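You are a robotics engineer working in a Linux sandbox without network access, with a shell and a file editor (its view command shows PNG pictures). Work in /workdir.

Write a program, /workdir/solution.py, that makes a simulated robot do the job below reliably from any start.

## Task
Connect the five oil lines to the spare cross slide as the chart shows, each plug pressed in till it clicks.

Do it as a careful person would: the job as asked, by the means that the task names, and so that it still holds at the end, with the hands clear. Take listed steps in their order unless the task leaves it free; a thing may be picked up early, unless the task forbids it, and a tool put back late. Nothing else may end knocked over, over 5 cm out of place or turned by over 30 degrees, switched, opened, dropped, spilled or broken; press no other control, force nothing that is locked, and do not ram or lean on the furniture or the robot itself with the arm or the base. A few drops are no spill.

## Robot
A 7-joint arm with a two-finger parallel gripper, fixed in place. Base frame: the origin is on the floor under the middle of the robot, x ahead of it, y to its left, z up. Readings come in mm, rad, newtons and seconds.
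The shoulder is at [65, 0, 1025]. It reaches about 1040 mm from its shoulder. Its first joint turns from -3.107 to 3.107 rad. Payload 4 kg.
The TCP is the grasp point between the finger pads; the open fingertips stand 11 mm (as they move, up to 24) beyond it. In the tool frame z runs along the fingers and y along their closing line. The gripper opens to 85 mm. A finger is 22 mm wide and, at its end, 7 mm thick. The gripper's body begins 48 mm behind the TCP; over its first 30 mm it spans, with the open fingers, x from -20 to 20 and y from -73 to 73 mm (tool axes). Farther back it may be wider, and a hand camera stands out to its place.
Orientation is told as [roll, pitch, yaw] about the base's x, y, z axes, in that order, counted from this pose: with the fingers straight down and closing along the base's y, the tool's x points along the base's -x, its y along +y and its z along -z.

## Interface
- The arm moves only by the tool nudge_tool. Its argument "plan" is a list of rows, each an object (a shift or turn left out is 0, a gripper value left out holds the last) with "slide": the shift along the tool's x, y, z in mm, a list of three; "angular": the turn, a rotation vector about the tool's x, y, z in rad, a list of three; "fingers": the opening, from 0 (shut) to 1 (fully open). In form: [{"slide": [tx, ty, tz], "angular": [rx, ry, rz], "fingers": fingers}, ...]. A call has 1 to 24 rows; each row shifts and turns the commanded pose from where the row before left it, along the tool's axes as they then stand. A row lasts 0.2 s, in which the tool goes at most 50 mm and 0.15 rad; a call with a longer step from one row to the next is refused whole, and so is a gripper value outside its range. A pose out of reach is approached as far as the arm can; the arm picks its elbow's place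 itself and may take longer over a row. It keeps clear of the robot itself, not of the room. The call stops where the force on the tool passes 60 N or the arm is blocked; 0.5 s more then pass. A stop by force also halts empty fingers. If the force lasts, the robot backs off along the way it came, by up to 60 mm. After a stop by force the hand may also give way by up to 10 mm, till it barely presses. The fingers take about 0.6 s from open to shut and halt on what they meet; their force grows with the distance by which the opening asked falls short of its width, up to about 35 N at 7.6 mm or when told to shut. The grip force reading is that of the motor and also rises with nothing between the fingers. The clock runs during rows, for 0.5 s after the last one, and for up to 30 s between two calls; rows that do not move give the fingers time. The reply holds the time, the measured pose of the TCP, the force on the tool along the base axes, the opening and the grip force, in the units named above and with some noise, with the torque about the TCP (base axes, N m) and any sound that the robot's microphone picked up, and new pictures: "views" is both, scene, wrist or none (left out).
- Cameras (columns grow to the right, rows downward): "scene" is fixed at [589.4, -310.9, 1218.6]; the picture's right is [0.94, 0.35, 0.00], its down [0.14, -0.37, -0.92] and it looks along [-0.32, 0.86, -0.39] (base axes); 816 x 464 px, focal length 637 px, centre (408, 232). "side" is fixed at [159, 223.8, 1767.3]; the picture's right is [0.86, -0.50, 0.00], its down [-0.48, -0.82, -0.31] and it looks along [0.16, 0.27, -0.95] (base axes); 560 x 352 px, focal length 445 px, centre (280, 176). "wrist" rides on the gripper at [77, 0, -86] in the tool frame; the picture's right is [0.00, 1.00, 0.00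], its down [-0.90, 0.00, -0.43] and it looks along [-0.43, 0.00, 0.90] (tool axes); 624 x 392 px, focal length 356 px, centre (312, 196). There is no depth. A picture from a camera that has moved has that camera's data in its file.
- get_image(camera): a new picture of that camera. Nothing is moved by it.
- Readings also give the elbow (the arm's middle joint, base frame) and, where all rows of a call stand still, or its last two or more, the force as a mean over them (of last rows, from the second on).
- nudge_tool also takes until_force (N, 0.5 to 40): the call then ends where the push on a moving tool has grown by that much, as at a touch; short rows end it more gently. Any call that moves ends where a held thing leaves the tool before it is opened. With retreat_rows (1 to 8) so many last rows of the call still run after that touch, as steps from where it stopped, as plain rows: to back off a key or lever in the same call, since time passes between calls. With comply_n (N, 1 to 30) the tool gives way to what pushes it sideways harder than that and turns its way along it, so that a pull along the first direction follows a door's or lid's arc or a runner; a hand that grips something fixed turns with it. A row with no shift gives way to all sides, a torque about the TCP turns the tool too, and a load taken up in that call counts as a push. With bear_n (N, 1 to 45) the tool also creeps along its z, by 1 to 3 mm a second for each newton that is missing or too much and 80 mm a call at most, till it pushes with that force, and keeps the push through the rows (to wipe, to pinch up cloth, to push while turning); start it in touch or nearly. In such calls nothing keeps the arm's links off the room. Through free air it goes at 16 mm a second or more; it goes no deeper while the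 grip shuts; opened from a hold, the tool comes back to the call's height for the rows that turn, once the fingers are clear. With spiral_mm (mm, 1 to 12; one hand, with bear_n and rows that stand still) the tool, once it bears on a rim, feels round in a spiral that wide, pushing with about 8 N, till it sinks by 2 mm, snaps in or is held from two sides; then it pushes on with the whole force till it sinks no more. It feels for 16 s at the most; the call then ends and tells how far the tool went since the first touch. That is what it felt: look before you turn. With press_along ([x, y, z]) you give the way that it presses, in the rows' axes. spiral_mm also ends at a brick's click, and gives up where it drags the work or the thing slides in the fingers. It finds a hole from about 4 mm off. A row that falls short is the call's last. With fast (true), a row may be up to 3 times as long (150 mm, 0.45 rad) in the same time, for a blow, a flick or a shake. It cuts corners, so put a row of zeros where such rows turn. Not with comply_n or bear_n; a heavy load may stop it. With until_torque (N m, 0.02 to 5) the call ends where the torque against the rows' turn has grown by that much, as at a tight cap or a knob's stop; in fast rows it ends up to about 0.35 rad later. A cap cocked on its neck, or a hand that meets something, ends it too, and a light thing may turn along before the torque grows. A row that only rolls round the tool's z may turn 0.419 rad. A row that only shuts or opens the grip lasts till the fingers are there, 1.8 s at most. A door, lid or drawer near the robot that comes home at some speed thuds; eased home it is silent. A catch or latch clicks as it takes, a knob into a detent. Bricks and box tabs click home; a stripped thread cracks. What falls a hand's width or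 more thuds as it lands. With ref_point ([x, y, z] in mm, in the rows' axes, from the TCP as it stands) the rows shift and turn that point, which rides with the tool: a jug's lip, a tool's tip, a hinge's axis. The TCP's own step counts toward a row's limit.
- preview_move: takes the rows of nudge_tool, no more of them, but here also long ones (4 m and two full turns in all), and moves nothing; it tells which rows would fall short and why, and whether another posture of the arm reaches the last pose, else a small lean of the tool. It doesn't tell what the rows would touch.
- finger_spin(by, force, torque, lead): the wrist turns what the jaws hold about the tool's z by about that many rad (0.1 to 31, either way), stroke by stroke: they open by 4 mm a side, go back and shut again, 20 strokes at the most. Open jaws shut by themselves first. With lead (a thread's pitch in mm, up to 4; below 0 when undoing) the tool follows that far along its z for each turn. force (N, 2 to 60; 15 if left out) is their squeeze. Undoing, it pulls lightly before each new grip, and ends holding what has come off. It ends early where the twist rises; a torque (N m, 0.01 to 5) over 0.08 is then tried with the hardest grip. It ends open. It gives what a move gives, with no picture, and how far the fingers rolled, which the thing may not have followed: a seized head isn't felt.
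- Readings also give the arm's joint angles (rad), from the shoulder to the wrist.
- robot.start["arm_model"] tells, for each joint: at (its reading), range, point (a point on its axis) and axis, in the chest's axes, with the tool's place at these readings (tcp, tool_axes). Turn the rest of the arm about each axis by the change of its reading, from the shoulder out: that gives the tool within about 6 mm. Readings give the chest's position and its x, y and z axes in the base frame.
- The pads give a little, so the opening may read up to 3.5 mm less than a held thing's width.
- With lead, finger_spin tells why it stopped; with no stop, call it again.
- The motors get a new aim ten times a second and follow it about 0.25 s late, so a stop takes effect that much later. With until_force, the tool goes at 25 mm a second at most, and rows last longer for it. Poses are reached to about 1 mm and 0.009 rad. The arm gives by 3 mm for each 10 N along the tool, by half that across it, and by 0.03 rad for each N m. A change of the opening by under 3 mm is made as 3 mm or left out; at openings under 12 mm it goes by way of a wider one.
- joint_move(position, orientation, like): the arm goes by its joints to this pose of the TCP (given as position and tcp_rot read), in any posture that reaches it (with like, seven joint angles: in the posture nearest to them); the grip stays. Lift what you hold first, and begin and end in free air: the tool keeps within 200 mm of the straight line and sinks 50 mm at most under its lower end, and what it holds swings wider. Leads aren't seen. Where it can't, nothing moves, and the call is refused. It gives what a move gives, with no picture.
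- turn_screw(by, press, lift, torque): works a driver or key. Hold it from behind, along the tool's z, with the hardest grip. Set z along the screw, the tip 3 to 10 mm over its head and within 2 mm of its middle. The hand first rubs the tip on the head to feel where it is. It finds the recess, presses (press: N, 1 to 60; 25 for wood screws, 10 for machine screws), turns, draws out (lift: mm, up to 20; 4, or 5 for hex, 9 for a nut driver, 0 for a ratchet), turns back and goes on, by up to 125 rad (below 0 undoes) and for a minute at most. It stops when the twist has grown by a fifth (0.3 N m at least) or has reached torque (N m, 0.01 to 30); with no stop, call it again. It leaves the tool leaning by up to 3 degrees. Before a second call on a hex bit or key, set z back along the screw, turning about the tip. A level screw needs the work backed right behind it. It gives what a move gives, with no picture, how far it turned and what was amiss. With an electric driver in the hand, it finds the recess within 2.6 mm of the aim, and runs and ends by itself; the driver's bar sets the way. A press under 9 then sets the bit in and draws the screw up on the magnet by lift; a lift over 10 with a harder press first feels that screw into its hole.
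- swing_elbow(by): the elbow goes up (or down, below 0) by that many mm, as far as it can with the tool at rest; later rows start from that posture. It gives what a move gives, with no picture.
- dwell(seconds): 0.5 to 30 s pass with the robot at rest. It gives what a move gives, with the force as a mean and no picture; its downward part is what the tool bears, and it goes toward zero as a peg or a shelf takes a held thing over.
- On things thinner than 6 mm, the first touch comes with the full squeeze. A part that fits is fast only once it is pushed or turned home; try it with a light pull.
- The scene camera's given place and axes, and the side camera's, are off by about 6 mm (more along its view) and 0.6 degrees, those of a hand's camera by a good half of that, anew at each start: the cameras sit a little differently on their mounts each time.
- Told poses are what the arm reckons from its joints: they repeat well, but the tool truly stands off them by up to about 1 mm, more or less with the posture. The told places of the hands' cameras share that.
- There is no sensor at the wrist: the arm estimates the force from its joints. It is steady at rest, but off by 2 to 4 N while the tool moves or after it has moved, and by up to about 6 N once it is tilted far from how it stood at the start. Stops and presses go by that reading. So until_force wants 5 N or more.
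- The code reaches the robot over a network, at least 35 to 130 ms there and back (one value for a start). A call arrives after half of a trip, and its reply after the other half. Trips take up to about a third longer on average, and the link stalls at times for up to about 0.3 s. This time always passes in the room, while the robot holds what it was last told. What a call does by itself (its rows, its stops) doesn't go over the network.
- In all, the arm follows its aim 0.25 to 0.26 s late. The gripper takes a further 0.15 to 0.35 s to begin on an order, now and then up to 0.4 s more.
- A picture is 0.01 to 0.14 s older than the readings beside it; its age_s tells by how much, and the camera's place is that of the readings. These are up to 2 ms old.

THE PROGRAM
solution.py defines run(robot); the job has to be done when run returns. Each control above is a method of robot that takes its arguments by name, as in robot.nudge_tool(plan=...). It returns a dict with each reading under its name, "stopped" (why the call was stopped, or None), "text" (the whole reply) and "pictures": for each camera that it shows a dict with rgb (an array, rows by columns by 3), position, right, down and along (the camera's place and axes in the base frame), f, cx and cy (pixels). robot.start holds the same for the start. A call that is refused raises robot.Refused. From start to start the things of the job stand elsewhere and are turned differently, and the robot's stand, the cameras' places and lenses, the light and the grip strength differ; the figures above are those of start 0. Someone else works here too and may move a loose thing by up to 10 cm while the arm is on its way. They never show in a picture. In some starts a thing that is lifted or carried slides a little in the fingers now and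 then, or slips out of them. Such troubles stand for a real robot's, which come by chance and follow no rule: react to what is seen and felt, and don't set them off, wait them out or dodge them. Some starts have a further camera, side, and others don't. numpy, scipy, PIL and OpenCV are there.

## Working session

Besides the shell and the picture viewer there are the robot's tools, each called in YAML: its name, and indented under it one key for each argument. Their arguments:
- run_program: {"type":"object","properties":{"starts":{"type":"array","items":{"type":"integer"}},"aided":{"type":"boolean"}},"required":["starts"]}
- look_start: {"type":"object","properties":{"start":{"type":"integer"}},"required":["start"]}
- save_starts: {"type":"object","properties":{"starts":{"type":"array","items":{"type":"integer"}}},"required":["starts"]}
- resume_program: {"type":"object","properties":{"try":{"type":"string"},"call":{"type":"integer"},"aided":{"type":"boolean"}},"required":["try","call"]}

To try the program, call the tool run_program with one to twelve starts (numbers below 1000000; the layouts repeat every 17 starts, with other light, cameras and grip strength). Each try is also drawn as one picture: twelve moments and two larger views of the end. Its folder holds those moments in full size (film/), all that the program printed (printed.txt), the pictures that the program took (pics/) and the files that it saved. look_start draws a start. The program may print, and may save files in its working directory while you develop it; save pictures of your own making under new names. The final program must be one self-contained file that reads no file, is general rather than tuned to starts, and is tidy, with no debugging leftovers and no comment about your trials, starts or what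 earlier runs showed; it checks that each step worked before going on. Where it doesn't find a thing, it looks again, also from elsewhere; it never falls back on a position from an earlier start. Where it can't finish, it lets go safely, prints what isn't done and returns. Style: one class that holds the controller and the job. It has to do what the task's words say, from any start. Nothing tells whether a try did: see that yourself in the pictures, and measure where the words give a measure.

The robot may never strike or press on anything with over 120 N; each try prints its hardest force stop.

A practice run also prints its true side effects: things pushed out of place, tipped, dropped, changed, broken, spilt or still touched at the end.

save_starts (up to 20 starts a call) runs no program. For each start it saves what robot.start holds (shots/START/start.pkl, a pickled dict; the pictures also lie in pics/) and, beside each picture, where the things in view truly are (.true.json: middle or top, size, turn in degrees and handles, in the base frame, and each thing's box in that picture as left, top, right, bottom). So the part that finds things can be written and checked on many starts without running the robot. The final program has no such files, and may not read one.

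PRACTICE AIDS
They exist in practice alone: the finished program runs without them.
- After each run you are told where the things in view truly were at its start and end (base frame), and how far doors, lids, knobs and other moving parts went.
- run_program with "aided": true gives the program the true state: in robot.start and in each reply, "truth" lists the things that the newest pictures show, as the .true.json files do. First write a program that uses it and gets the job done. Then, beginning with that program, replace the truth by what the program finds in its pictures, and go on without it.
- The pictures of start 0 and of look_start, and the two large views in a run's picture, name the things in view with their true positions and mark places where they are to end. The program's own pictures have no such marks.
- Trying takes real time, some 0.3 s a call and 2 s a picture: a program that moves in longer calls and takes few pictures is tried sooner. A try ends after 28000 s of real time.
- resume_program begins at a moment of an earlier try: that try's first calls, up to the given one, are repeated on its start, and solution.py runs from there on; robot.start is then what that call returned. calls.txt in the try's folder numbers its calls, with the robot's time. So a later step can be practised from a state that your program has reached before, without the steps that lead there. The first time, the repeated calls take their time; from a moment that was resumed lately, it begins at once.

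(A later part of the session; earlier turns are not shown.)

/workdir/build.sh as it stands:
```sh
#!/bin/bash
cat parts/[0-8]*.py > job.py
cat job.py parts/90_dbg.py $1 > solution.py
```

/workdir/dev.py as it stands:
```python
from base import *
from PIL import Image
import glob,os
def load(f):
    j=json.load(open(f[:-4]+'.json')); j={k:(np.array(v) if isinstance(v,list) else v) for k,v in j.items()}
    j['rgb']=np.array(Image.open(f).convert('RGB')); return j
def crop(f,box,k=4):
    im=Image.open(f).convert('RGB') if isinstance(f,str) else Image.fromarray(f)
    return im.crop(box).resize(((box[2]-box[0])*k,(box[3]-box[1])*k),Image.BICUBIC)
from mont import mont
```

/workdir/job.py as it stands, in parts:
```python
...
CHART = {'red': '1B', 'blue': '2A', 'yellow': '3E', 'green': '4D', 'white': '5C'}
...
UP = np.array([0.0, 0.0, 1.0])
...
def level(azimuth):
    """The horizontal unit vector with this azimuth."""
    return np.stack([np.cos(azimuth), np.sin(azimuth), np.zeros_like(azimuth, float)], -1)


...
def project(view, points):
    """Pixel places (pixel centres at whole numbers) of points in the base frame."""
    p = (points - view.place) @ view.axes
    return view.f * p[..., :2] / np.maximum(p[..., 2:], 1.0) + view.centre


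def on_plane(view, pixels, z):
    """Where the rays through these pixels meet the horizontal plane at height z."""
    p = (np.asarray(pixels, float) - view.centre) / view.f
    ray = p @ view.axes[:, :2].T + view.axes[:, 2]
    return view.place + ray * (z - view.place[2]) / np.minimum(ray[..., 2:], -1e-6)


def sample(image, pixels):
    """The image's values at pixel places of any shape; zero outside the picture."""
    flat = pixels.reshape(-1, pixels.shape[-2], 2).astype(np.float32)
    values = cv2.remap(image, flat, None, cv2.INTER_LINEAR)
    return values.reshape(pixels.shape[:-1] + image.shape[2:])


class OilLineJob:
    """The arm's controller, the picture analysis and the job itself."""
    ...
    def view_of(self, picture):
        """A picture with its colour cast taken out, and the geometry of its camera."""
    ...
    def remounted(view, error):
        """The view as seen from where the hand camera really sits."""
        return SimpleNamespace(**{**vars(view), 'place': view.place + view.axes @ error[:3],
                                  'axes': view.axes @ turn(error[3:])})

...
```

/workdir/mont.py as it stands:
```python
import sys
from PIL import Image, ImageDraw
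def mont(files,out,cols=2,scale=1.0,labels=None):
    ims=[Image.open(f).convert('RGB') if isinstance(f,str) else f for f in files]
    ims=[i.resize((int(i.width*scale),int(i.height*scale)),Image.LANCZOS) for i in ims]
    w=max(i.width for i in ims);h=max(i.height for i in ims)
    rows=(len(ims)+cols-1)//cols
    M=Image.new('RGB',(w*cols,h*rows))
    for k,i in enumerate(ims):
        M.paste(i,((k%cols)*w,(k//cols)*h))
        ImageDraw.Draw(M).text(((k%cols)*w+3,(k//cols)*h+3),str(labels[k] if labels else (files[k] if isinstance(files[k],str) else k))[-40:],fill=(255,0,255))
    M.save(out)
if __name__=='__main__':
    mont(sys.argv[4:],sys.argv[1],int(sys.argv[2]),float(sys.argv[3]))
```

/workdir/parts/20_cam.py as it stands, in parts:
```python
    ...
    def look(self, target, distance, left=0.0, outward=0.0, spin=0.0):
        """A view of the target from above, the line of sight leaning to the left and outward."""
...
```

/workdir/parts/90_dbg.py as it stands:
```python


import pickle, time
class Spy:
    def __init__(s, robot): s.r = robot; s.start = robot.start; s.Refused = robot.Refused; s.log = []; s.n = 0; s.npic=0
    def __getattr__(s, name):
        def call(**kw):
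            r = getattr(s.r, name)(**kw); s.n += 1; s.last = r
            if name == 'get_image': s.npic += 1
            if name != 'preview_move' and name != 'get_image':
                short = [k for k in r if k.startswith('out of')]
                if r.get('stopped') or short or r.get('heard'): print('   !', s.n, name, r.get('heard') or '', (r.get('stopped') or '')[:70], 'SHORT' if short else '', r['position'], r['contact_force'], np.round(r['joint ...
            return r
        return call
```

run_program:
  starts: [19,20,22,24,26,28,30,32,33]
  aided: true

```text
start 19: the program ran to its end; ended at 54 s after 43 calls; force stops 0; side effects: none; picture: runs/014_start19/film.png
truly, at the start (base frame, mm): red oil line middle [760.0, -10.0, 743.0]; red plug middle [761.0, 86.0, 748.0], turned -13.0 degrees; red plug middle [800.0, 77.0, 748.0], turned -13.0 degrees; blue oil line middle [347.0, 473.0, 743.0]; blue plug middle [423.0, 532.0, 748.0], turned -64.0 degrees; blue plug middle [441.0, 497.0, 748.0], turned -64.0 degrees; yellow oil line middle [575.0, 117.0, 743.0]; yellow plug middle [654.0, 173.0, 748.0], turned -67.0 degrees; yellow plug middle [670.0, 136.0, 748.0], turned -67.0 degrees; green oil line middle [422.0, 589.0, 743.0]; green plug middle [438.0, 678.0, 748.0], turned -9.0 degrees; green plug middle [477.0, 672.0, 748.0], turned -9.0 degrees; white oil line middle [227.0, 539.0, 743.0]; white plug middle [305.0, 597.0, 748.0], turned -65.0 degrees; white plug middle [322.0, 561.0, 748.0], turned -65.0 degrees
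truly, at the end (base frame, mm): red oil line middle [760.0, -10.0, 743.0]; red plug middle [761.0, 86.0, 748.0], turned -13.0 degrees; red plug middle [800.0, 77.0, 748.0], turned -13.0 degrees; blue oil line middle [347.0, 473.0, 743.0]; blue plug middle [423.0, 532.0, 748.0], turned -64.0 degrees; blue plug middle [441.0, 497.0, 748.0], turned -64.0 degrees; yellow oil line middle [575.0, 117.0, 743.0]; yellow plug middle [654.0, 173.0, 748.0], turned -67.0 degrees; yellow plug middle [670.0, 136.0, 748.0], turned -67.0 degrees; green oil line middle [422.0, 589.0, 743.0]; green plug middle [438.0, 678.0, 748.0], turned -9.0 degrees; green plug middle [477.0, 672.0, 748.0], turned -9.0 degrees; white oil line middle [227.0, 539.0, 743.0]; white plug middle [305.0, 597.0, 748.0], turned -65.0 degrees; white plug middle [322.0, 561.0, 748.0], turned -65.0 degrees
[505.6 322.4 740.6] -45.25 [-2.1884  1.4038 -0.8189 -0.0063  0.0085  0.0056] 15.7
53.8 43

start 20: the program ran to its end; ended at 56 s after 43 calls; force stops 0; side effects: none; picture: runs/014_start20/film.png
truly, at the start (base frame, mm): red oil line middle [633.0, 290.0, 743.0]; red plug middle [674.0, 378.0, 748.0], turned -37.0 degrees; red plug middle [705.0, 354.0, 748.0], turned -37.0 degrees; blue oil line middle [192.0, 485.0, 743.0]; blue plug middle [233.0, 573.0, 748.0], turned -37.0 degrees; blue plug middle [265.0, 549.0, 748.0], turned -37.0 degrees; yellow oil line middle [467.0, 252.0, 743.0]; yellow plug middle [532.0, 324.0, 748.0], turned -56.0 degrees; yellow plug middle [554.0, 291.0, 748.0], turned -56.0 degrees; green oil line middle [199.0, 711.0, 743.0]; green plug middle [228.0, 789.0, 748.0], turned -9.0 degrees; green plug middle [267.0, 782.0, 748.0],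 turned -9.0 degrees; white oil line middle [126.0, 587.0, 743.0]; white plug middle [186.0, 664.0, 748.0], turned -50.0 degrees; white plug middle [211.0, 633.0, 748.0], turned -50.0 degrees
truly, at the end (base frame, mm): red oil line middle [633.0, 290.0, 743.0]; red plug middle [674.0, 378.0, 748.0], turned -37.0 degrees; red plug middle [705.0, 354.0, 748.0], turned -37.0 degrees; blue oil line middle [192.0, 485.0, 743.0]; blue plug middle [233.0, 573.0, 748.0], turned -37.0 degrees; blue plug middle [265.0, 549.0, 748.0], turned -37.0 degrees; yellow oil line middle [467.0, 252.0, 743.0]; yellow plug middle [532.0, 324.0, 748.0], turned -56.0 degrees; yellow plug middle [554.0, 291.0, 748.0], turned -56.0 degrees; green oil line middle [199.0, 711.0, 743.0]; green plug middle [228.0, 789.0, 748.0], turned -9.0 degrees; green plug middle [267.0, 782.0, 748.0], turned -9.0 degrees; white oil line middle [126.0, 587.0, 743.0]; white plug middle [186.0, 664.0, 748.0], turned -50.0 degrees; white plug middle [211.0, 633.0, 748.0], turned -50.0 degrees
[363.1 391.  739.7] -45.19 [ 6.627e-01  2.520e-01  6.828e+00 -6.800e-03 -3.000e-04  8.000e-04] 15.7
55.5 43

start 22: the program ran to its end; ended at 60 s after 46 calls; force stops 0; side effects: none; picture: runs/014_start22/film.png
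truly, at the start (base frame, mm): red oil line middle [553.0, 200.0, 743.0]; red plug middle [638.0, 246.0, 748.0], turned -73.0 degrees; red plug middle [649.0, 208.0, 748.0], turned -73.0 degrees; blue oil line middle [110.0, 395.0, 743.0]; blue plug middle [164.0, 475.0, 748.0], turned -45.0 degrees; blue plug middle [192.0, 447.0, 748.0], turned -45.0 degrees; yellow oil line middle [403.0, 193.0, 743.0]; yellow plug middle [476.0, 260.0, 748.0], turned -70.0 degrees; yellow plug middle [490.0, 222.0, 748.0], turned -70.0 degrees; green oil line middle [181.0, 621.0, 743.0]; green plug middle [230.0, 705.0, 748.0], turned -42.0 degrees; green plug middle [260.0, 678.0, 748.0], turned -42.0 degrees; white oil line middle [113.0, 593.0, 745.0]; white plug middle [200.0, 632.0, 748.0], turned -80.0 degrees; white plug middle [211.0, 593.0, 748.0], turned -78.0 degrees
truly, at the end (base frame, mm): red oil line middle [553.0, 200.0, 743.0]; red plug middle [638.0, 246.0, 748.0], turned -73.0 degrees; red plug middle [649.0, 208.0, 748.0], turned -73.0 degrees; blue oil line middle [110.0, 395.0, 743.0]; blue plug middle [164.0, 475.0, 748.0], turned -45.0 degrees; blue plug middle [192.0, 447.0, 748.0], turned -45.0 degrees; yellow oil line middle [403.0, 193.0, 743.0]; yellow plug middle [476.0, 260.0, 748.0], turned -70.0 degrees; yellow plug middle [490.0, 222.0, 748.0], turned -70.0 degrees; green oil line middle [181.0, 621.0, 743.0]; green plug middle [230.0, 705.0, 748.0], turned -42.0 degrees; green plug middle [260.0, 678.0, 748.0], turned -42.0 degrees; white oil line middle [113.0, 593.0, 745.0]; white plug middle [200.0, 632.0, 748.0], turned -80.0 degrees; white plug middle [211.0, 593.0, 748.0], turned -78.0 degrees; oil line chart middle [588.0,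 565.0, 873.0], turned -48.0 degrees
   ! 13 nudge_tool   SHORT [257.1, 257.0, 1196.1] [-0.5, -0.4, 1.8] [ 0.9 -0.7  0.   2.5 -0.1  0.   0.1]
[292.3 321.  739. ] -44.85 [-2.7825e+00  1.9568e+00  6.9908e+00  1.0000e-03 -3.2000e-03  3.7000e-03] 27.3
59.7 46

start 24: the program ran to its end; ended at 74 s after 45 calls; force stops 0; side effects: none; picture: runs/014_start24/film.png
truly, at the start (base frame, mm): red oil line middle [596.0, 251.0, 743.0]; red plug middle [655.0, 327.0, 748.0], turned -49.0 degrees; red plug middle [681.0, 297.0, 748.0], turned -49.0 degrees; blue oil line middle [134.0, 448.0, 743.0]; blue plug middle [208.0, 511.0, 748.0], turned -57.0 degrees; blue plug middle [226.0, 477.0, 748.0], turned -63.0 degrees; yellow oil line middle [430.0, 162.0, 743.0]; yellow plug middle [465.0, 252.0, 748.0], turned -33.0 degrees; yellow plug middle [498.0, 230.0, 748.0], turned -33.0 degrees; green oil line middle [-73.0, 608.0, 743.0]; green plug middle [8.0, 661.0, 748.0], turned -69.0 degrees; green plug middle [22.0, 624.0, 748.0], turned -69.0 degrees; white oil line middle [127.0, 535.0, 743.0]; white plug middle [144.0, 630.0, 748.0], turned -22.0 degrees; white plug middle [182.0, 616.0, 748.0], turned -22.0 degrees
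truly, at the end (base frame, mm): red oil line middle [596.0, 251.0, 743.0]; red plug middle [655.0, 327.0, 748.0], turned -49.0 degrees; red plug middle [681.0, 297.0, 748.0], turned -49.0 degrees; blue oil line middle [134.0, 448.0, 743.0]; blue plug middle [208.0, 511.0, 748.0], turned -57.0 degrees; blue plug middle [226.0, 477.0, 748.0], turned -63.0 degrees; yellow oil line middle [430.0, 162.0, 743.0]; yellow plug middle [465.0, 252.0, 748.0], turned -33.0 degrees; yellow plug middle [498.0, 230.0, 748.0], turned -33.0 degrees; green oil line middle [-73.0, 608.0, 743.0]; green plug middle [8.0, 661.0, 748.0], turned -69.0 degrees; green plug middle [22.0, 624.0, 748.0], turned -69.0 degrees; white oil line middle [127.0, 535.0, 743.0]; white plug middle [144.0, 630.0, 748.0], turned -22.0 degrees; white plug middle [182.0, 616.0, 748.0], turned -22.0 degrees
[325.8 354.3 740.1] -45.02 [-9.8680e-01  1.2461e+00 -2.6525e+00  2.6000e-03  1.0000e-04  2.4000e-03] 19.4
73.8 45

start 26: the program ran to its end; ended at 55 s after 43 calls; force stops 0; side effects: none; picture: runs/014_start26/film.png
truly, at the start (base frame, mm): red oil line middle [643.0, 164.0, 743.0]; red plug middle [722.0, 220.0, 748.0], turned -67.0 degrees; red plug middle [738.0, 183.0, 748.0], turned -67.0 degrees; blue oil line middle [209.0, 459.0, 745.0]; blue plug middle [277.0, 527.0, 748.0], turned -56.0 degrees; blue plug middle [294.0, 504.0, 748.0], turned -50.0 degrees; yellow oil line middle [556.0, 216.0, 743.0]; yellow plug middle [607.0, 298.0, 748.0], turned -43.0 degrees; yellow plug middle [636.0, 271.0, 748.0], turned -43.0 degrees; green oil line middle [21.0, 537.0, 743.0]; green plug middle [45.0, 631.0, 748.0], turned -27.0 degrees; green plug middle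 [81.0, 613.0, 748.0], turned -27.0 degrees; white oil line middle [232.0, 525.0, 743.0]; white plug middle [229.0, 622.0, 748.0], turned -13.0 degrees; white plug middle [269.0, 615.0, 748.0], turned -10.0 degrees
truly, at the end (base frame, mm): red oil line middle [643.0, 164.0, 743.0]; red plug middle [722.0, 220.0, 748.0], turned -67.0 degrees; red plug middle [738.0, 183.0, 748.0], turned -67.0 degrees; blue oil line middle [209.0, 459.0, 745.0]; blue plug middle [277.0, 527.0, 748.0], turned -56.0 degrees; blue plug middle [294.0, 504.0, 748.0], turned -50.0 degrees; yellow oil line middle [556.0, 216.0, 743.0]; yellow plug middle [607.0, 298.0, 748.0], turned -43.0 degrees; yellow plug middle [636.0, 271.0, 748.0], turned -43.0 degrees; green oil line middle [21.0, 537.0, 743.0]; green plug middle [45.0, 631.0, 748.0], turned -27.0 degrees; green plug middle [81.0, 613.0, 748.0], turned -27.0 degrees; white oil line middle [232.0, 525.0, 743.0]; white plug middle [229.0, 622.0, 748.0], turned -13.0 degrees; white plug middle [269.0, 615.0, 748.0], turned -10.0 degrees; oil line chart middle [634.0, 607.0, 873.0], turned -39.0 degrees
[364.1 320.6 738.9] -44.53 [-1.6683  0.7533 -2.0897  0.0023  0.0022 -0.0102] 16.6
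55.3 43

start 28: the program ran to its end; ended at 52 s after 43 calls; force stops 0; side effects: none; picture: runs/014_start28/film.png
truly, at the start (base frame, mm): red oil line middle [716.0, 263.0, 743.0]; red plug middle [731.0, 358.0, 748.0], turned -21.0 degrees; red plug middle [768.0, 344.0, 748.0], turned -21.0 degrees; blue oil line middle [276.0, 448.0, 743.0]; blue plug middle [331.0, 528.0, 748.0], turned -47.0 degrees; blue plug middle [359.0, 498.0, 748.0], turned -47.0 degrees; yellow oil line middle [512.0, 138.0, 743.0]; yellow plug middle [563.0, 220.0, 748.0], turned -44.0 degrees; yellow plug middle [592.0, 192.0, 748.0], turned -44.0 degrees; green oil line middle [114.0, 603.0, 743.0]; green plug middle [164.0, 686.0, 748.0], turned -43.0 degrees; green plug middle [193.0, 658.0, 748.0], turned -43.0 degrees; white oil line middle [187.0, 506.0, 743.0]; white plug middle [223.0, 596.0, 748.0], turned -34.0 degrees; white plug middle [256.0, 574.0, 748.0], turned -34.0 degrees
truly, at the end (base frame, mm): red oil line middle [716.0, 263.0, 743.0]; red plug middle [731.0, 358.0, 748.0], turned -21.0 degrees; red plug middle [768.0, 344.0, 748.0], turned -21.0 degrees; blue oil line middle [276.0, 448.0, 743.0]; blue plug middle [331.0, 528.0, 748.0], turned -47.0 degrees; blue plug middle [359.0, 498.0, 748.0], turned -47.0 degrees; yellow oil line middle [512.0, 138.0, 743.0]; yellow plug middle [563.0, 220.0, 748.0], turned -44.0 degrees; yellow plug middle [592.0, 192.0, 748.0], turned -44.0 degrees; green oil line middle [114.0, 603.0, 743.0]; green plug middle [164.0, 686.0, 748.0], turned -43.0 degrees; green plug middle [193.0, 658.0, 748.0], turned -43.0 degrees; white oil line middle [187.0, 506.0, 743.0]; white plug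 middle [223.0, 596.0, 748.0], turned -34.0 degrees; white plug middle [256.0, 574.0, 748.0], turned -34.0 degrees
[435.2 319.9 738.6] -44.88 [-6.3770e-01 -3.6406e+00 -3.6265e+00 -2.0000e-04  2.3000e-03 -4.0000e-04] 16.1
52.2 43

start 30: the program ran to its end; ended at 51 s after 47 calls; force stops 0; side effects: none; picture: runs/014_start30/film.png
truly, at the start (base frame, mm): red oil line middle [453.0, 137.0, 743.0]; red plug middle [530.0, 196.0, 748.0], turned -64.0 degrees; red plug middle [547.0, 160.0, 748.0], turned -64.0 degrees; blue oil line middle [216.0, 632.0, 743.0]; blue plug middle [255.0, 721.0, 748.0], turned -35.0 degrees; blue plug middle [288.0, 698.0, 748.0], turned -35.0 degrees; yellow oil line middle [511.0, 280.0, 743.0]; yellow plug middle [559.0, 364.0, 748.0], turned -42.0 degrees; yellow plug middle [589.0, 337.0, 748.0], turned -42.0 degrees; green oil line middle [-33.0, 728.0, 743.0]; green plug middle [53.0, 774.0, 748.0], turned -74.0 degrees; green plug middle [64.0, 736.0, 748.0], turned -73.0 degrees; white oil line middle [56.0, 595.0, 743.0]; white plug middle [112.0, 675.0, 748.0], turned -47.0 degrees; white plug middle [139.0, 646.0, 748.0], turned -47.0 degrees
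truly, at the end (base frame, mm): red oil line middle [453.0, 137.0, 743.0]; red plug middle [530.0, 196.0, 748.0], turned -64.0 degrees; red plug middle [547.0, 160.0, 748.0], turned -64.0 degrees; blue oil line middle [216.0, 632.0, 743.0]; blue plug middle [255.0, 721.0, 748.0], turned -35.0 degrees; blue plug middle [288.0, 698.0, 748.0], turned -35.0 degrees; yellow oil line middle [511.0, 280.0, 743.0]; yellow plug middle [559.0, 364.0, 748.0], turned -42.0 degrees; yellow plug middle [589.0, 337.0, 748.0], turned -42.0 degrees; green oil line middle [-33.0, 728.0, 743.0]; green plug middle [53.0, 774.0, 748.0], turned -74.0 degrees; green plug middle [64.0, 736.0, 748.0], turned -73.0 degrees; white oil line middle [56.0, 595.0, 743.0]; white plug middle [112.0, 675.0, 748.0], turned -47.0 degrees; white plug middle [139.0, 646.0, 748.0], turned -47.0 degrees; oil line chart middle [636.0, 598.0, 873.0], turned -40.0 degrees
[292.5 391.3 738.7] -45.02 [-4.2242e+00  3.2033e+00  3.3236e+00  3.7000e-03 -1.3000e-03  4.0000e-04] 17.6
   ! 30 nudge_tool  stopped in row 6: the arm was blocked (arm near the robot's body); the  [51.3, 614.6, 945.4] [-0.3, -0.2, -0.3] 
50.9 44

start 32: the program ran to its end; ended at 51 s after 43 calls; force stops 0; side effects: none; picture: runs/014_start32/film.png
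truly, at the start (base frame, mm): red oil line middle [629.0, 158.0, 743.0]; red plug middle [714.0, 202.0, 748.0], turned -75.0 degrees; red plug middle [725.0, 163.0, 748.0], turned -75.0 degrees; blue oil line middle [264.0, 557.0, 746.0]; blue plug middle [354.0, 586.0, 748.0], turned -84.0 degrees; blue plug middle [362.0, 551.0, 748.0], turned -84.0 degrees; yellow oil line middle [461.0, 130.0, 743.0]; yellow plug middle [519.0, 207.0, 748.0], turned -48.0 degrees; yellow plug middle [545.0, 177.0, 748.0], turned -48.0 degrees; green oil line middle [169.0, 671.0, 743.0]; green plug middle [213.0, 757.0, 748.0], turned -39.0 degrees; green plug middle [245.0, 732.0, 748.0], turned -39.0 degrees; white oil line middle [281.0, 586.0, 743.0]; white plug middle [302.0, 680.0, 748.0], turned -25.0 degrees; white plug middle [339.0, 664.0, 748.0], turned -24.0 degrees
truly, at the end (base frame, mm): red oil line middle [629.0, 158.0, 743.0]; red plug middle [714.0, 202.0, 748.0], turned -75.0 degrees; red plug middle [725.0, 163.0, 748.0], turned -75.0 degrees; blue oil line middle [264.0, 557.0, 746.0]; blue plug middle [354.0, 586.0, 748.0], turned -84.0 degrees; blue plug middle [362.0, 551.0, 748.0], turned -84.0 degrees; yellow oil line middle [461.0, 130.0, 743.0]; yellow plug middle [519.0, 207.0, 748.0], turned -48.0 degrees; yellow plug middle [545.0, 177.0, 748.0], turned -48.0 degrees; green oil line middle [169.0, 671.0, 743.0]; green plug middle [213.0, 757.0, 748.0], turned -39.0 degrees; green plug middle [245.0, 732.0, 748.0], turned -39.0 degrees; white oil line middle [281.0, 586.0, 743.0]; white plug middle [302.0, 680.0, 748.0], turned -25.0 degrees; white plug middle [339.0, 664.0, 748.0], turned -24.0 degrees; oil line chart middle [642.0,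 523.0, 873.0], turned -49.0 degrees
[362.4 321.3 739.1] -44.7 [-2.1814e+00  3.0580e-01 -3.8767e+00  1.1000e-03  5.5000e-03 -5.0000e-04] 19.8
50.8 43

start 33: the program ran to its end; ended at 50 s after 43 calls; force stops 0; side effects: none; picture: runs/014_start33/film.png
truly, at the start (base frame, mm): red oil line middle [607.0, 70.0, 743.0]; red plug middle [684.0, 128.0, 748.0], turned -65.0 degrees; red plug middle [701.0, 92.0, 748.0], turned -65.0 degrees; blue oil line middle [251.0, 482.0, 743.0]; blue plug middle [331.0, 534.0, 748.0], turned -66.0 degrees; blue plug middle [346.0, 499.0, 748.0], turned -68.0 degrees; yellow oil line middle [561.0, 135.0, 743.0]; yellow plug middle [583.0, 229.0, 748.0], turned -25.0 degrees; yellow plug middle [619.0, 212.0, 748.0], turned -25.0 degrees; green oil line middle [86.0, 615.0, 743.0]; green plug middle [161.0, 676.0, 748.0], turned -63.0 degrees; green plug middle [180.0, 640.0, 748.0], turned -63.0 degrees; white oil line middle [205.0, 552.0, 753.0]; white plug middle [276.0, 613.0, 748.0], turned 132.0 degrees; white plug middle [291.0, 589.0, 748.0], turned 106.0 degrees; oil line chart middle [599.0, 539.0, 873.0], turned -52.0 degrees
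truly, at the end (base frame, mm): red oil line middle [607.0, 70.0, 743.0]; red plug middle [684.0, 128.0, 748.0], turned -65.0 degrees; red plug middle [701.0, 92.0, 748.0], turned -65.0 degrees; blue oil line middle [251.0, 482.0, 743.0]; blue plug middle [331.0, 534.0, 748.0], turned -66.0 degrees; blue plug middle [346.0, 499.0, 748.0], turned -68.0 degrees; yellow oil line middle [561.0, 135.0, 743.0]; yellow plug middle [583.0, 229.0, 748.0], turned -25.0 degrees; yellow plug middle [619.0, 212.0, 748.0], turned -25.0 degrees; green oil line middle [86.0, 615.0, 743.0]; green plug middle [161.0, 676.0, 748.0], turned -63.0 degrees; green plug middle [180.0, 640.0, 748.0], turned -63.0 degrees; white oil line middle [205.0, 552.0, 753.0]; white plug middle [276.0, 613.0, 748.0], turned 132.0 degrees; white plug middle [291.0, 589.0, 748.0], turned 106.0 degrees; oil line chart middle [599.0, 539.0, 873.0], turned -52.0 degrees
[398.4 286.2 739.4] -44.85 [-6.9170e-01 -2.6943e+00 -6.2669e+00  5.0000e-04  1.2000e-03 -1.7000e-03] 18.7
50.4 43
```

```bash
cd /workdir; sed -n '28,42p' runs/014_start30/calls.txt | cut -c1-260; cat runs/014_start24/calls.txt | cut -c1-60 | tr '\n' ';' | cut -c1-2500; python3 - <<'EOF'
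import pickle,numpy as np
for s in (24,30):
    d=pickle.load(open(f'runs/014_start{s}/survey.pkl','rb'))
    for v in d['views']: print(s,v['tag'],v['joints'].round(1),np.round(v['pic']['position']))
EOF
```

```text
28 31.2 s get_image
29 31.3 s preview_move
30 36.0 s nudge_tool
31 37.4 s nudge_tool
32 37.5 s get_image
33 37.6 s preview_move
34 39.7 s nudge_tool
35 39.8 s get_image
36 39.8 s preview_move
37 42.3 s nudge_tool
38 42.4 s get_image
39 42.4 s preview_move
40 48.1 s nudge_tool
41 48.1 s get_image
42 48.2 s preview_move
1 0.1 s preview_move;2 4.2 s nudge_tool;3 4.2 s get_image;4 4.4 s preview_move;5 6.4 s nudge_tool;6 6.5 s get_image;7 6.6 s preview_move;8 8.6 s nudge_tool;9 8.6 s get_image;10 8.7 s preview_move;11 11.0 s nudge_tool;12 11.1 s get_image;13 11.2 s preview_move;14 17.1 s nudge_tool;15 17.1 s get_image;16 17.2 s preview_move;17 19.4 s nudge_tool;18 19.4 s get_image;19 22.2 s nudge_tool;20 32.1 s joint_move;21 32.9 s nudge_tool;22 32.9 s get_image;23 33.0 s preview_move;24 37.4 s nudge_tool;25 37.5 s get_image;26 37.6 s preview_move;27 42.1 s nudge_tool;28 42.2 s get_image;29 42.3 s preview_move;30 48.1 s nudge_tool;31 48.1 s get_image;32 48.2 s preview_move;33 55.1 s nudge_tool;34 55.2 s get_image;35 55.3 s preview_move;36 56.7 s nudge_tool;37 65.6 s joint_move;38 67.1 s nudge_tool;39 67.2 s get_image;40 67.3 s preview_move;41 70.4 s nudge_tool;42 70.5 s get_image;43 70.6 s preview_move;44 73.8 s nudge_tool;45 73.9 s get_image;
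24 plate [ 1.1  0.1  0.2  1.9 -0.   0.7  0. ] [ 352.  401. 1140.]
24 plate [-0.   0.5 -0.5  2.1 -1.   0.5  1.3] [ 440.  306. 1007.]
24 plate [ 0.2  0.5 -0.5  1.8 -0.4  0.8  1.5] [ 385.  377. 1035.]
24 plate [ 0.9  0.2  0.   2.3 -0.7  0.   0.7] [ 342.  364. 1032.]
24 plate [ 1.4  0.5  0.1  1.8 -2.5 -0.9  1.4] [ 344.  409. 1034.]
24 plate [ 1.5  0.4  0.1  2.1 -1.9 -0.7  1.7] [ 266.  442. 1009.]
24 wide [ 1.4  0.4 -0.   1.   0.   1.2 -0. ] [ 156.  651. 1260.]
24 wide [ 0.7  0.2  0.4  1.4 -0.1  1.1  0.1] [ 587.  220. 1258.]
24 green [ 1.1  0.6 -0.2  1.7 -0.7  0.7  0.9] [ 146.  622. 1049.]
24 green [ 1.7  0.6 -0.5  1.7  1.2  0.9 -1.1] [-111.  602. 1049.]
24 yellow [-0.8  0.5 -0.9  2.1  2.6 -0.5 -2.3] [ 519.  118. 1053.]
24 yellow [ 1.1  0.3  0.   2.1  1.   0.7 -1.3] [ 392.  336. 1050.]
24 white [ 0.4  0.8 -1.   1.7  0.3  0.5  0. ] [ 282.  572. 1049.]
24 white [ 1.7  0.6 -0.2  1.7  1.1  0.8 -1.1] [  33.  613. 1050.]
30 plate [ 1.2  0.2  0.2  1.9 -0.   0.7  0. ] [ 332.  438. 1139.]
30 plate [ 0.   0.5 -0.6  2.1 -0.9  0.5  1.2] [ 418.  349. 1013.]
30 plate [ 0.2  0.6 -0.5  1.8 -0.3  0.8  1.4] [ 358.  415. 1038.]
30 plate [ 1.   0.2  0.1  2.3 -0.6  0.   0.6] [ 316.  397. 1038.]
30 plate [ 1.5  0.5  0.2  1.8  0.6  0.9 -1.6] [ 315.  442. 1037.]
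30 plate [ 1.6  0.4  0.1  2.1  1.1  0.7 -1.4] [ 230.  470. 1013.]
30 wide [ 1.5  0.5 -0.   0.9  0.   1.3 -0. ] [ 123.  688. 1258.]
30 wide [ 0.8  0.2  0.4  1.4 -0.1  1.1  0.1] [ 553.  254. 1257.]
30 white [ 1.   0.6 -0.2  1.6 -0.8  0.7  0.9] [ 249.  617. 1047.]
30 white [ 1.6  0.5 -0.3  1.4  0.7  1.  -0.6] [  23.  639. 1173.]
30 blue [ 0.6  0.9 -0.8  1.3  0.1  0.7  0.2] [ 385.  644. 1050.]
30 blue [ 1.7  0.7  0.1  1.3  0.7  0.8 -0.7] [ 141.  716. 1049.]
30 red [-1.   0.6 -1.2  2.   0.1  0.4  0.3] [ 554.   48. 1052.]
30 red [ 0.9  0.3 -0.   2.   1.   0.7 -1.3] [ 467.  286. 1050.]
```

```bash
cd /workdir && python3 - <<'EOF'
s=open('parts/90_dbg.py').read()
s=s.replace("            r = getattr(s.r, name)(**kw); s.n += 1; s.last = r\n","""            try: r = getattr(s.r, name)(**kw)
            except s.Refused as e: print('   ! REFUSED', s.n, name, str(e)[:300], str({k: np.round(v, 2).tolist() for k, v in kw.items() if k != 'plan'})); raise
            s.n += 1; s.last = r
""")
open('parts/90_dbg.py','w').write(s)
EOF
cat > e7.py <<'EOF'
def run(robot):
    S=Spy(robot); print(robot.start['text'][:700]); print(robot.start.keys())
    robot.start.setdefault('arm_model',{'point':[[60,0,0],[0,0,0]],'range':[[-3.05433, 3.05433], [-2.19911, 2.19911], [-3.05433, 3.05433], [0.03491, 2.53073], [-3.05433, 3.05433], [-2.04204, 2.04204], [-3.05433, 3.05433]]})
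    J=OilLineJob(S); print(J.joints,J.pos,J.rot.round(2))
    P=np.array([125,660,748.])
    J.look(P,330,-0.42,0.1); print(J.joints,J.pos)
EOF
./build.sh e7.py
```

```text
(no output)
```

resume_program:
  try: "runs/014_start30"
  call: 30

```text
start 30: the program ran to its end; ended at 37 s after 3 calls; force stops 0; side effects: none; picture: runs/015_start30/film.png
truly, at the start (base frame, mm): red oil line middle [453.0, 137.0, 743.0]; red plug middle [530.0, 196.0, 748.0], turned -64.0 degrees; red plug middle [547.0, 160.0, 748.0], turned -64.0 degrees; blue oil line middle [216.0, 632.0, 743.0]; blue plug middle [255.0, 721.0, 748.0], turned -35.0 degrees; blue plug middle [288.0, 698.0, 748.0], turned -35.0 degrees; yellow oil line middle [511.0, 280.0, 743.0]; yellow plug middle [559.0, 364.0, 748.0], turned -42.0 degrees; yellow plug middle [589.0, 337.0, 748.0], turned -42.0 degrees; green oil line middle [-33.0, 728.0, 743.0]; green plug middle [53.0, 774.0, 748.0], turned -74.0 degrees; green plug middle [64.0, 736.0, 748.0], turned -73.0 degrees; white oil line middle [56.0, 595.0, 743.0]; white plug middle [112.0, 675.0, 748.0], turned -47.0 degrees; white plug middle [139.0, 646.0, 748.0], turned -47.0 degrees
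truly, at the end (base frame, mm): red oil line middle [453.0, 137.0, 743.0]; red plug middle [530.0, 196.0, 748.0], turned -64.0 degrees; red plug middle [547.0, 160.0, 748.0], turned -64.0 degrees; blue oil line middle [216.0, 632.0, 743.0]; blue plug middle [255.0, 721.0, 748.0], turned -35.0 degrees; blue plug middle [288.0, 698.0, 748.0], turned -35.0 degrees; yellow oil line middle [511.0, 280.0, 743.0]; yellow plug middle [559.0, 364.0, 748.0], turned -42.0 degrees; yellow plug middle [589.0, 337.0, 748.0], turned -42.0 degrees; green oil line middle [-33.0, 728.0, 743.0]; green plug middle [53.0, 774.0, 748.0], turned -74.0 degrees; green plug middle [64.0, 736.0, 748.0], turned -73.0 degrees; white oil line middle [56.0, 595.0, 743.0]; white plug middle [112.0, 675.0, 748.0], turned -47.0 degrees; white plug middle [139.0, 646.0, 748.0], turned -47.0 degrees
clock: 36.0
position: [51.2, 614.6, 945.3]
tcp_rot: [0.359, 0.518, -1.515]
contact_force: [-0.3, -0.2, -0.3]
wrist_torque: [0.06, -0.03, -0.29]
opening: 85.3
grip_force: 0.1
joint angles: [1.676, 0.571, -0.188, 1.632, 0.922, 0.714, -0.934]
elbow: [42.2, 225.9, 1379.1]
joints allow a turn about the tool's z of: [0.349, -4.189]
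chest position: [-0.2, -0.1, 1024.8]
chest axes: [[1.0, 0.0001, 0.0001], [-0.0001, 1.0, 0.0], [-0.0001, 0.0, 1.0]]
stops so far: 1
stopped in row 6: the arm was blocked (arm near the robot's body); the commanded pose is now the measured one
dict_keys(['stopped', 'text', 'clock', 'position', 'tcp_rot', 'contact_force', 'wrist_torque', 'opening', 'grip_force', 'joint angles', 'elbow', "joints allow a turn about the tool's z of", 'chest position', 'chest axes', 'stops so far', 'stopped in row 6', 'pictures', 'arm_model'])
[ 1.676  0.571 -0.188  1.632  0.922  0.714 -0.934] [ 51.2 614.6 945.3] [[-0.05  0.94  0.32]
 [ 0.87 -0.12  0.48]
 [ 0.5   0.31 -0.81]]
[ 1.745  0.609 -0.19   1.592  0.988  0.822 -1.002] [ 38.7 616.5 945.8]
```

```bash
cd /workdir && cat > e7.py <<'EOF'
def run(robot):
    S=Spy(robot); J=OilLineJob(S); print(J.joints,J.pos)
    J.in_reach=lambda *p: False
    P=np.array([125.5,660.5,748.])
    J.look(P,330,-0.42,0.1); print(J.joints,J.pos)
EOF
./build.sh e7.py
```

```text
(no output)
```

resume_program:
  try: "runs/014_start30"
  call: 30

```text
start 30: the program ran to its end; ended at 38 s after 5 calls; force stops 0; side effects: none; picture: runs/016_start30/film.png
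truly, at the start (base frame, mm): red oil line middle [453.0, 137.0, 743.0]; red plug middle [530.0, 196.0, 748.0], turned -64.0 degrees; red plug middle [547.0, 160.0, 748.0], turned -64.0 degrees; blue oil line middle [216.0, 632.0, 743.0]; blue plug middle [255.0, 721.0, 748.0], turned -35.0 degrees; blue plug middle [288.0, 698.0, 748.0], turned -35.0 degrees; yellow oil line middle [511.0, 280.0, 743.0]; yellow plug middle [559.0, 364.0, 748.0], turned -42.0 degrees; yellow plug middle [589.0, 337.0, 748.0], turned -42.0 degrees; green oil line middle [-33.0, 728.0, 743.0]; green plug middle [53.0, 774.0, 748.0], turned -74.0 degrees; green plug middle [64.0, 736.0, 748.0], turned -73.0 degrees; white oil line middle [56.0, 595.0, 743.0]; white plug middle [112.0, 675.0, 748.0], turned -47.0 degrees; white plug middle [139.0, 646.0, 748.0], turned -47.0 degrees
truly, at the end (base frame, mm): red oil line middle [453.0, 137.0, 743.0]; red plug middle [530.0, 196.0, 748.0], turned -64.0 degrees; red plug middle [547.0, 160.0, 748.0], turned -64.0 degrees; blue oil line middle [216.0, 632.0, 743.0]; blue plug middle [255.0, 721.0, 748.0], turned -35.0 degrees; blue plug middle [288.0, 698.0, 748.0], turned -35.0 degrees; yellow oil line middle [511.0, 280.0, 743.0]; yellow plug middle [559.0, 364.0, 748.0], turned -42.0 degrees; yellow plug middle [589.0, 337.0, 748.0], turned -42.0 degrees; green oil line middle [-33.0, 728.0, 743.0]; green plug middle [53.0, 774.0, 748.0], turned -74.0 degrees; green plug middle [64.0, 736.0, 748.0], turned -73.0 degrees; white oil line middle [56.0, 595.0, 743.0]; white plug middle [112.0, 675.0, 748.0], turned -47.0 degrees; white plug middle [139.0, 646.0, 748.0], turned -47.0 degrees
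[ 1.676  0.571 -0.188  1.632  0.922  0.714 -0.934] [ 51.2 614.6 945.3]
   ! REFUSED 1 joint_move it found no way there; nothing moved {'position': [36.23, 616.84, 1076.5], 'orientation': [0.45, 0.51, -1.48], 'like': [1.87, 0.46, 0.0, 1.37, 0.66, 1.01, -0.6]}
   ! REFUSED 1 joint_move it found no way there; nothing moved {'position': [43.38, 429.59, 1084.8], 'orientation': [0.0, 0.0, -1.53], 'like': [1.61, 0.28, 0.0, 1.4, -0.0, 1.46, 0.0]}
   ! REFUSED 1 joint_move it found no way there; nothing moved {'position': [36.23, 616.84, 1076.5], 'orientation': [0.45, 0.51, -1.48], 'like': [1.87, 0.46, 0.0, 1.37, 0.66, 1.01, -0.6]}
[ 1.6    0.454 -0.302  1.41   0.728  0.988 -0.639] [  53.2  614.4 1067.5]
```

View /workdir/runs/015_start30/film.png

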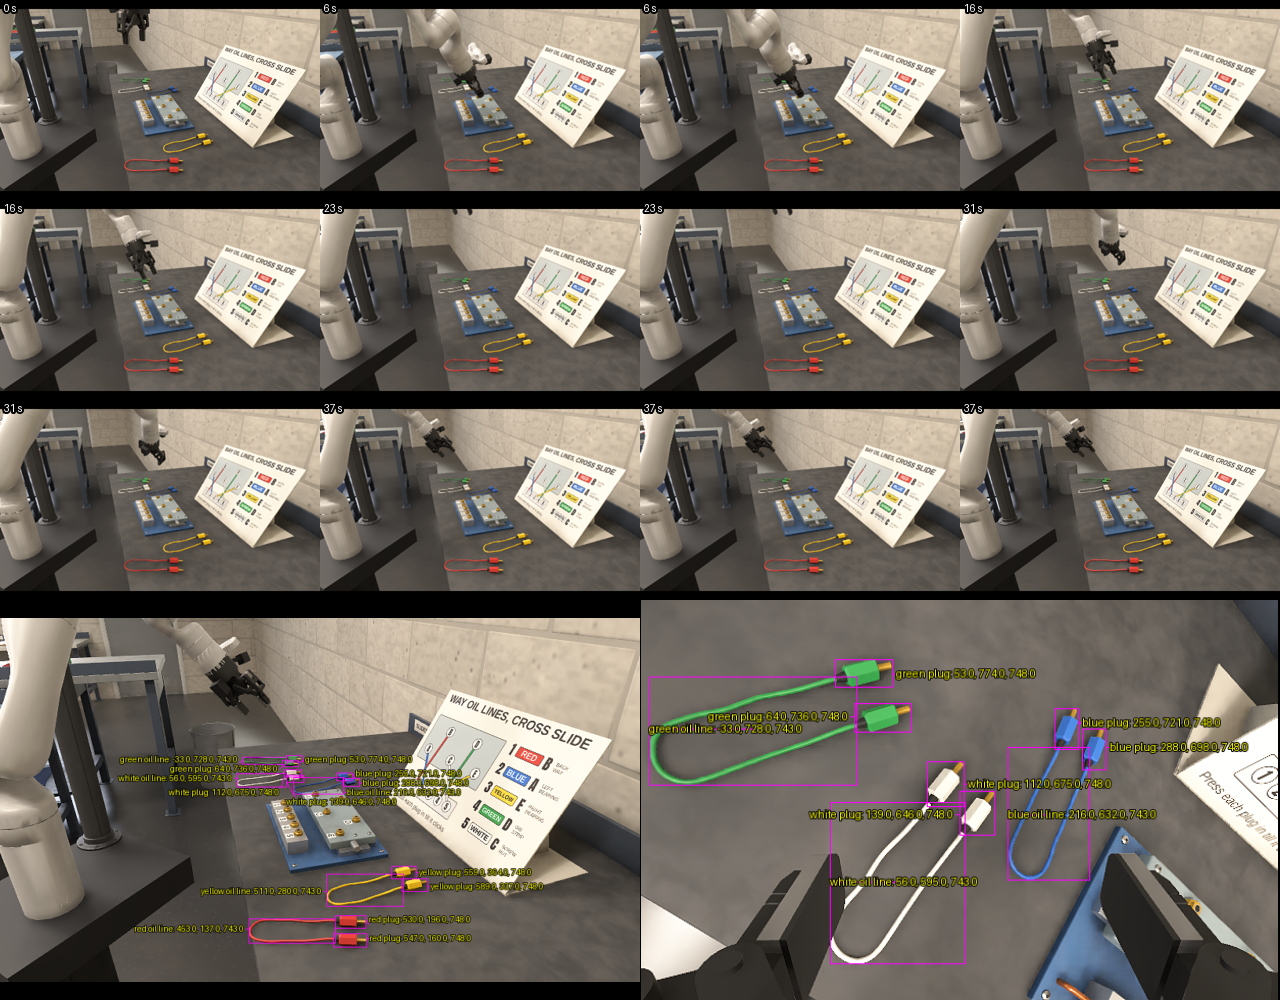

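```bash
cd /workdir && python3 - <<'EOF'
from dev import *
ims=[];L=[]
for s in range(17):
    d=pickle.load(open(f'shots/{s}/start.pkl','rb')); p=d['pictures']
    print(s,np.round(p['scene']['position']),np.round(p['side']['position']) if 'side' in p else None)
    if s<12: ims.append(Image.fromarray(p['scene']['rgb'][:,:260])); L.append(s)
mont(ims,'tmp/m1.png',6,0.9,L)
p=pickle.load(open(f'shots/0/start.pkl','rb'))['pictures']['scene']
print(on_plane(p,[70,358],740))
p=load('runs/014_start30/pics/000_scene.png'); print(on_plane(p,[100*816/640,(845-618)*816/640],740))
EOF
```

```text
0 [ 589. -311. 1219.] [ 159.  224. 1767.]
1 [ 447. -512. 1217.] [-289.  945. 1114.]
2 [-364.  438. 1070.] [ 680.   10. 1774.]
3 [-402.  300. 1391.] [ 874. -327. 1107.]
4 [-384.  279. 1128.] [ 863. -496. 1067.]
5 [ 350. -526. 1124.] [  56.  150. 1782.]
6 [ 240. -397. 1148.] [-457.  638. 1105.]
7 [ 602. -410. 1242.] [ 417.  376. 1841.]
8 [-596.  499. 1094.] [ 523.  461. 1850.]
9 [ 618. -444. 1245.] [ 617.  595. 1783.]
10 [ 220. -433. 1239.] [ -19.  598. 2122.]
11 [ 696. -466. 1274.] [ 553.   87. 1826.]
12 [-667.  354. 1624.] [ 282.  280. 1830.]
13 [ 558. -285. 1400.] [ 401.  476. 1840.]
14 [ 537. -465. 1254.] [ -27.  398. 1820.]
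15 [-482.  708. 1129.] [ 523. -468. 1370.]
16 [ 443. -530. 1248.] [  48.  301. 1782.]
[-68.70200079 190.04311034 740.        ]
[-26.50845531 158.66426284 740.        ]
```

View /workdir/tmp/m1.png

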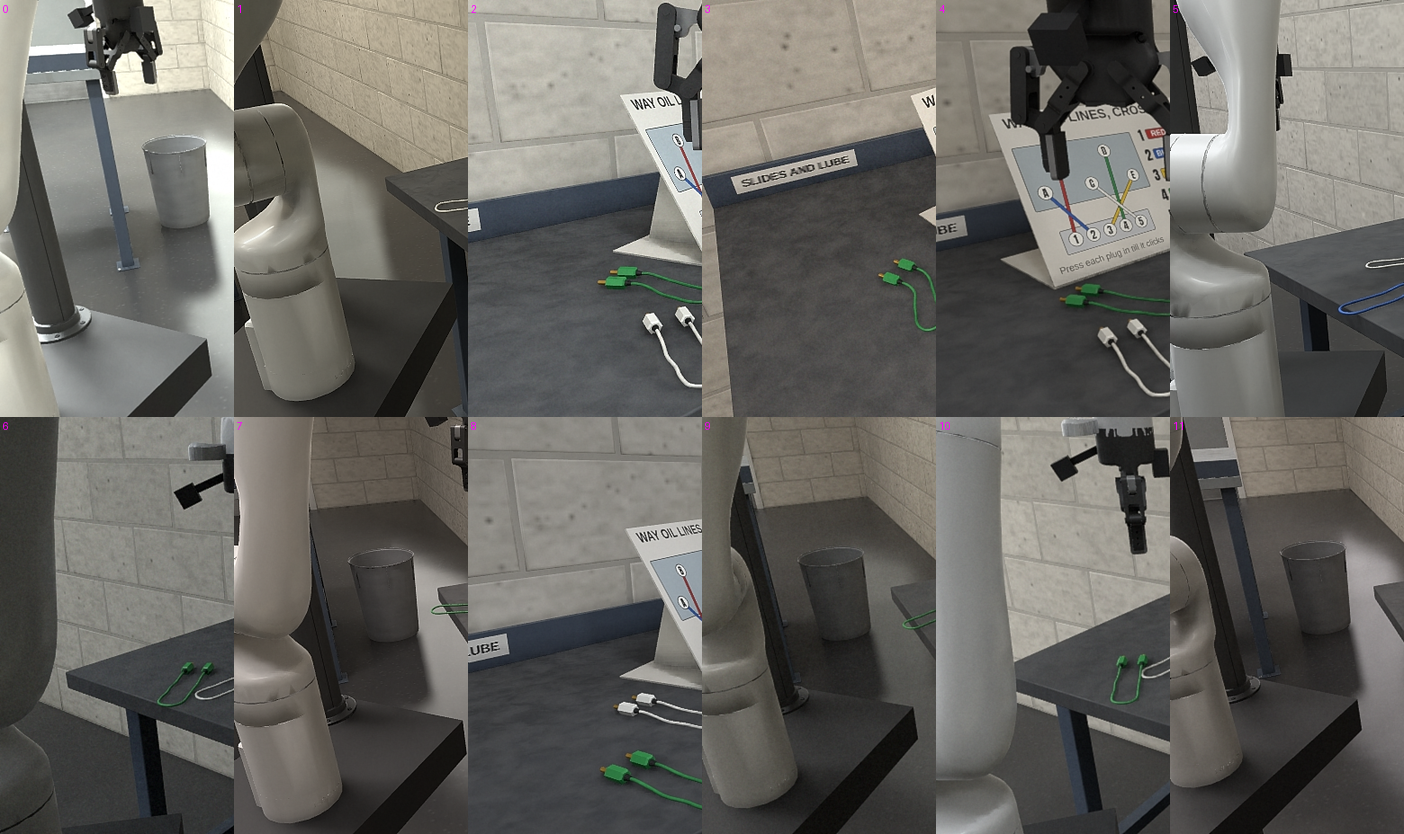

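```bash
cd /workdir
cat > dv.py <<'EOF'
import pickle,glob,os,sys,json,time
from PIL import Image
from mont import mont
exec(open('job.py').read())
np.set_printoptions(suppress=True,linewidth=170,precision=2)
START=pickle.load(open('shots/0/start.pkl','rb'))
def job(d=None):
    J=OilLineJob(SimpleNamespace(start=START))
    if d: J.origin=d['origin']; J.plate_axes=d['axes']; J.mount_error=d['mount']
    return J
def surveys():
    for f in sorted(glob.glob('runs/01[34]_*/survey.pkl')):
        d=pickle.load(open(f,'rb')); J=job(d)
        for v in d['views']: v['view']=J.remounted(J.view_of(v['pic']),J.mount_error)
        d['name']=f.split('/')[1]; yield J,d
def true_plugs(truth,colour):
    return [(np.array(t['centre'],float),level(np.radians(t['yaw']+90.))) for t in truth if t['name']==colour+' plug']
def u8(im): return (np.clip(im,0,1)*255).astype(np.uint8)
def zoom(view,P,r=40,k=3):
    c=project(view,P).round().astype(int); im=Image.fromarray(u8(view.image)).crop((c[0]-r,c[1]-r,c[0]+r,c[1]+r)); return im.resize((2*r*k,2*r*k),Image.BICUBIC)
EOF
cat > t6.py <<'EOF'
from dv import *
ims=[];L=[]; stats={}
for J,d in surveys():
    for v in d['views']:
        if v['tag'] in CHART:
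            P=true_plugs(v['truth'],v['tag'])
            if len(P)==2 and (not L or L[-1]!=d['name'][4:]+v['tag']): ims.append(zoom(v['view'],(P[0][0]+P[1][0])/2,48,2)); L.append(d['name'][4:]+v['tag'])
        if v['tag']=='plate': continue
        hsv=cv2.cvtColor(v['view'].image,cv2.COLOR_RGB2HSV)
        for c in CHART:
            for P,s in true_plugs(v['truth'],c):
                if d['name'].endswith('33') and c=='white': s=s if s[0]>0 else -s
                px=project(v['view'],P)
                if not(60<px[0]<560 and 40<px[1]<230): continue
                n=np.cross(s,UP)
                for part,pts in ((c,[P+s*(a-2.5)+n*b for a in(-9,-3,3,9) for b in(-6,-3,0,3,6)]),('stem',[P+s*a+n*b for a in(18,20,22) for b in(-1,0,1)]),('boot',[P-s*a+n*b for a in(21,22) for b in(-1,0,1)]),('table',[P+s*a+n*b for a in(40,45) for b in(-1,0,1)])):
                    stats.setdefault(part,{}).setdefault(d['name'],[]).append(sample(hsv,project(v['view'],np.array(pts)).round()))
mont(ims,'tmp/m1.png',8,1,L)
for part,D in stats.items():
    print(part)
    for n,X in D.items():
        X=np.concatenate(X); X[:,0]=(X[:,0]+90)%360-90; q=np.percentile(X,[10,50,90],0); print('  ',n[9:],'H',q[:,0].round(),'S',q[:,1],'V',q[:,2]) if n[9:] in('0','1','20','24','28','32') else 0
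EOF
./build.sh e7.py; python3 t6.py
```

```text
blue
   0 H [217. 218. 219.] S [0.64 0.69 0.76] V [0.55 0.69 0.75]
   1 H [218. 219. 220.] S [0.64 0.69 0.75] V [0.63 0.82 0.87]
   28 H [218. 219. 220.] S [0.69 0.7  0.71] V [0.58 0.62 0.68]
   32 H [218. 219. 220.] S [0.65 0.67 0.77] V [0.49 0.67 0.85]
stem
   0 H [39. 40. 45.] S [0.45 0.6  0.69] V [0.52 0.59 0.77]
   1 H [38. 40. 43.] S [0.43 0.57 0.67] V [0.47 0.65 0.77]
   20 H [40. 41. 43.] S [0.47 0.59 0.67] V [0.55 0.66 0.87]
   24 H [37. 41. 47.] S [0.26 0.46 0.64] V [0.35 0.64 1.  ]
   28 H [39. 40. 42.] S [0.47 0.56 0.66] V [0.49 0.6  0.76]
   32 H [39. 41. 42.] S [0.47 0.58 0.69] V [0.41 0.58 0.74]
boot
   0 H [-16. 116. 225.] S [0.01 0.04 0.23] V [0.16 0.21 0.25]
   1 H [ -1.  56. 219.] S [0.03 0.06 0.21] V [0.18 0.22 0.26]
   20 H [-15.  44. 180.] S [0.01 0.02 0.05] V [0.16 0.22 0.29]
   24 H [  6.  50. 134.] S [0.02 0.08 0.56] V [0.19 0.29 0.61]
   28 H [  6. 101. 156.] S [0.02 0.06 0.21] V [0.16 0.22 0.3 ]
   32 H [ -2.  48. 227.] S [0.01 0.05 0.11] V [0.13 0.2  0.25]
table
   0 H [-45. 129. 244.] S [0.01 0.02 0.04] V [0.26 0.29 0.33]
   1 H [-64.  79. 223.] S [0.01 0.02 0.04] V [0.29 0.35 0.39]
   20 H [-19.  82. 229.] S [0.   0.01 0.02] V [0.28 0.35 0.38]
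   24 H [-41. 192. 252.] S [0.01 0.01 0.02] V [0.34 0.41 0.45]
   28 H [-62. 136. 238.] S [0.   0.01 0.02] V [0.25 0.31 0.35]
   32 H [-75.  69. 238.] S [0.01 0.01 0.02] V [0.27 0.32 0.36]
green
   0 H [131. 133. 134.] S [0.4  0.58 0.67] V [0.35 0.53 0.68]
   1 H [131. 133. 135.] S [0.52 0.6  0.67] V [0.46 0.59 0.7 ]
   20 H [133. 134. 134.] S [0.51 0.61 0.66] V [0.41 0.6  0.7 ]
   24 H [128. 133. 134.] S [0.38 0.52 0.64] V [0.54 0.71 0.9 ]
   28 H [131. 133. 134.] S [0.45 0.59 0.64] V [0.43 0.56 0.68]
   32 H [131. 133. 134.] S [0.51 0.6  0.66] V [0.42 0.53 0.66]
white
   0 H [35. 44. 52.] S [0.04 0.05 0.07] V [0.68 0.87 0.98]
   1 H [ -5.  57. 266.] S [0.02 0.05 0.07] V [0.8  0.99 1.03]
   20 H [29. 41. 48.] S [0.04 0.06 0.08] V [0.7  0.95 1.02]
   24 H [-80.  49. 269.] S [0.02 0.03 0.08] V [0.83 1.01 1.02]
   28 H [-38.  42.  55.] S [0.   0.03 0.05] V [0.65 0.89 0.99]
   32 H [ 46.  83. 184.] S [0.02 0.03 0.07] V [0.64 0.9  1.  ]
red
   0 H [1. 2. 3.] S [0.64 0.69 0.82] V [0.46 0.74 0.77]
   1 H [2. 3. 4.] S [0.67 0.71 0.78] V [0.64 0.79 0.83]
   20 H [2. 2. 3.] S [0.67 0.69 0.74] V [0.64 0.85 0.88]
   24 H [2. 3. 4.] S [0.62 0.68 0.74] V [0.61 0.93 0.98]
   28 H [2. 2. 3.] S [0.67 0.71 0.73] V [0.56 0.67 0.7 ]
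   32 H [2. 3. 3.] S [0.53 0.7  0.79] V [0.53 0.65 0.92]
yellow
   0 H [46. 47. 48.] S [0.75 0.81 0.93] V [0.59 0.83 0.89]
   1 H [14. 45. 47.] S [0.61 0.78 0.91] V [0.62 0.8  0.97]
   20 H [46. 47. 47.] S [0.7  0.81 0.92] V [0.61 0.88 0.92]
   24 H [44. 48. 52.] S [0.64 0.78 0.93] V [0.63 0.94 0.99]
   28 H [46. 47. 47.] S [0.72 0.8  0.9 ] V [0.66 0.82 0.92]
```

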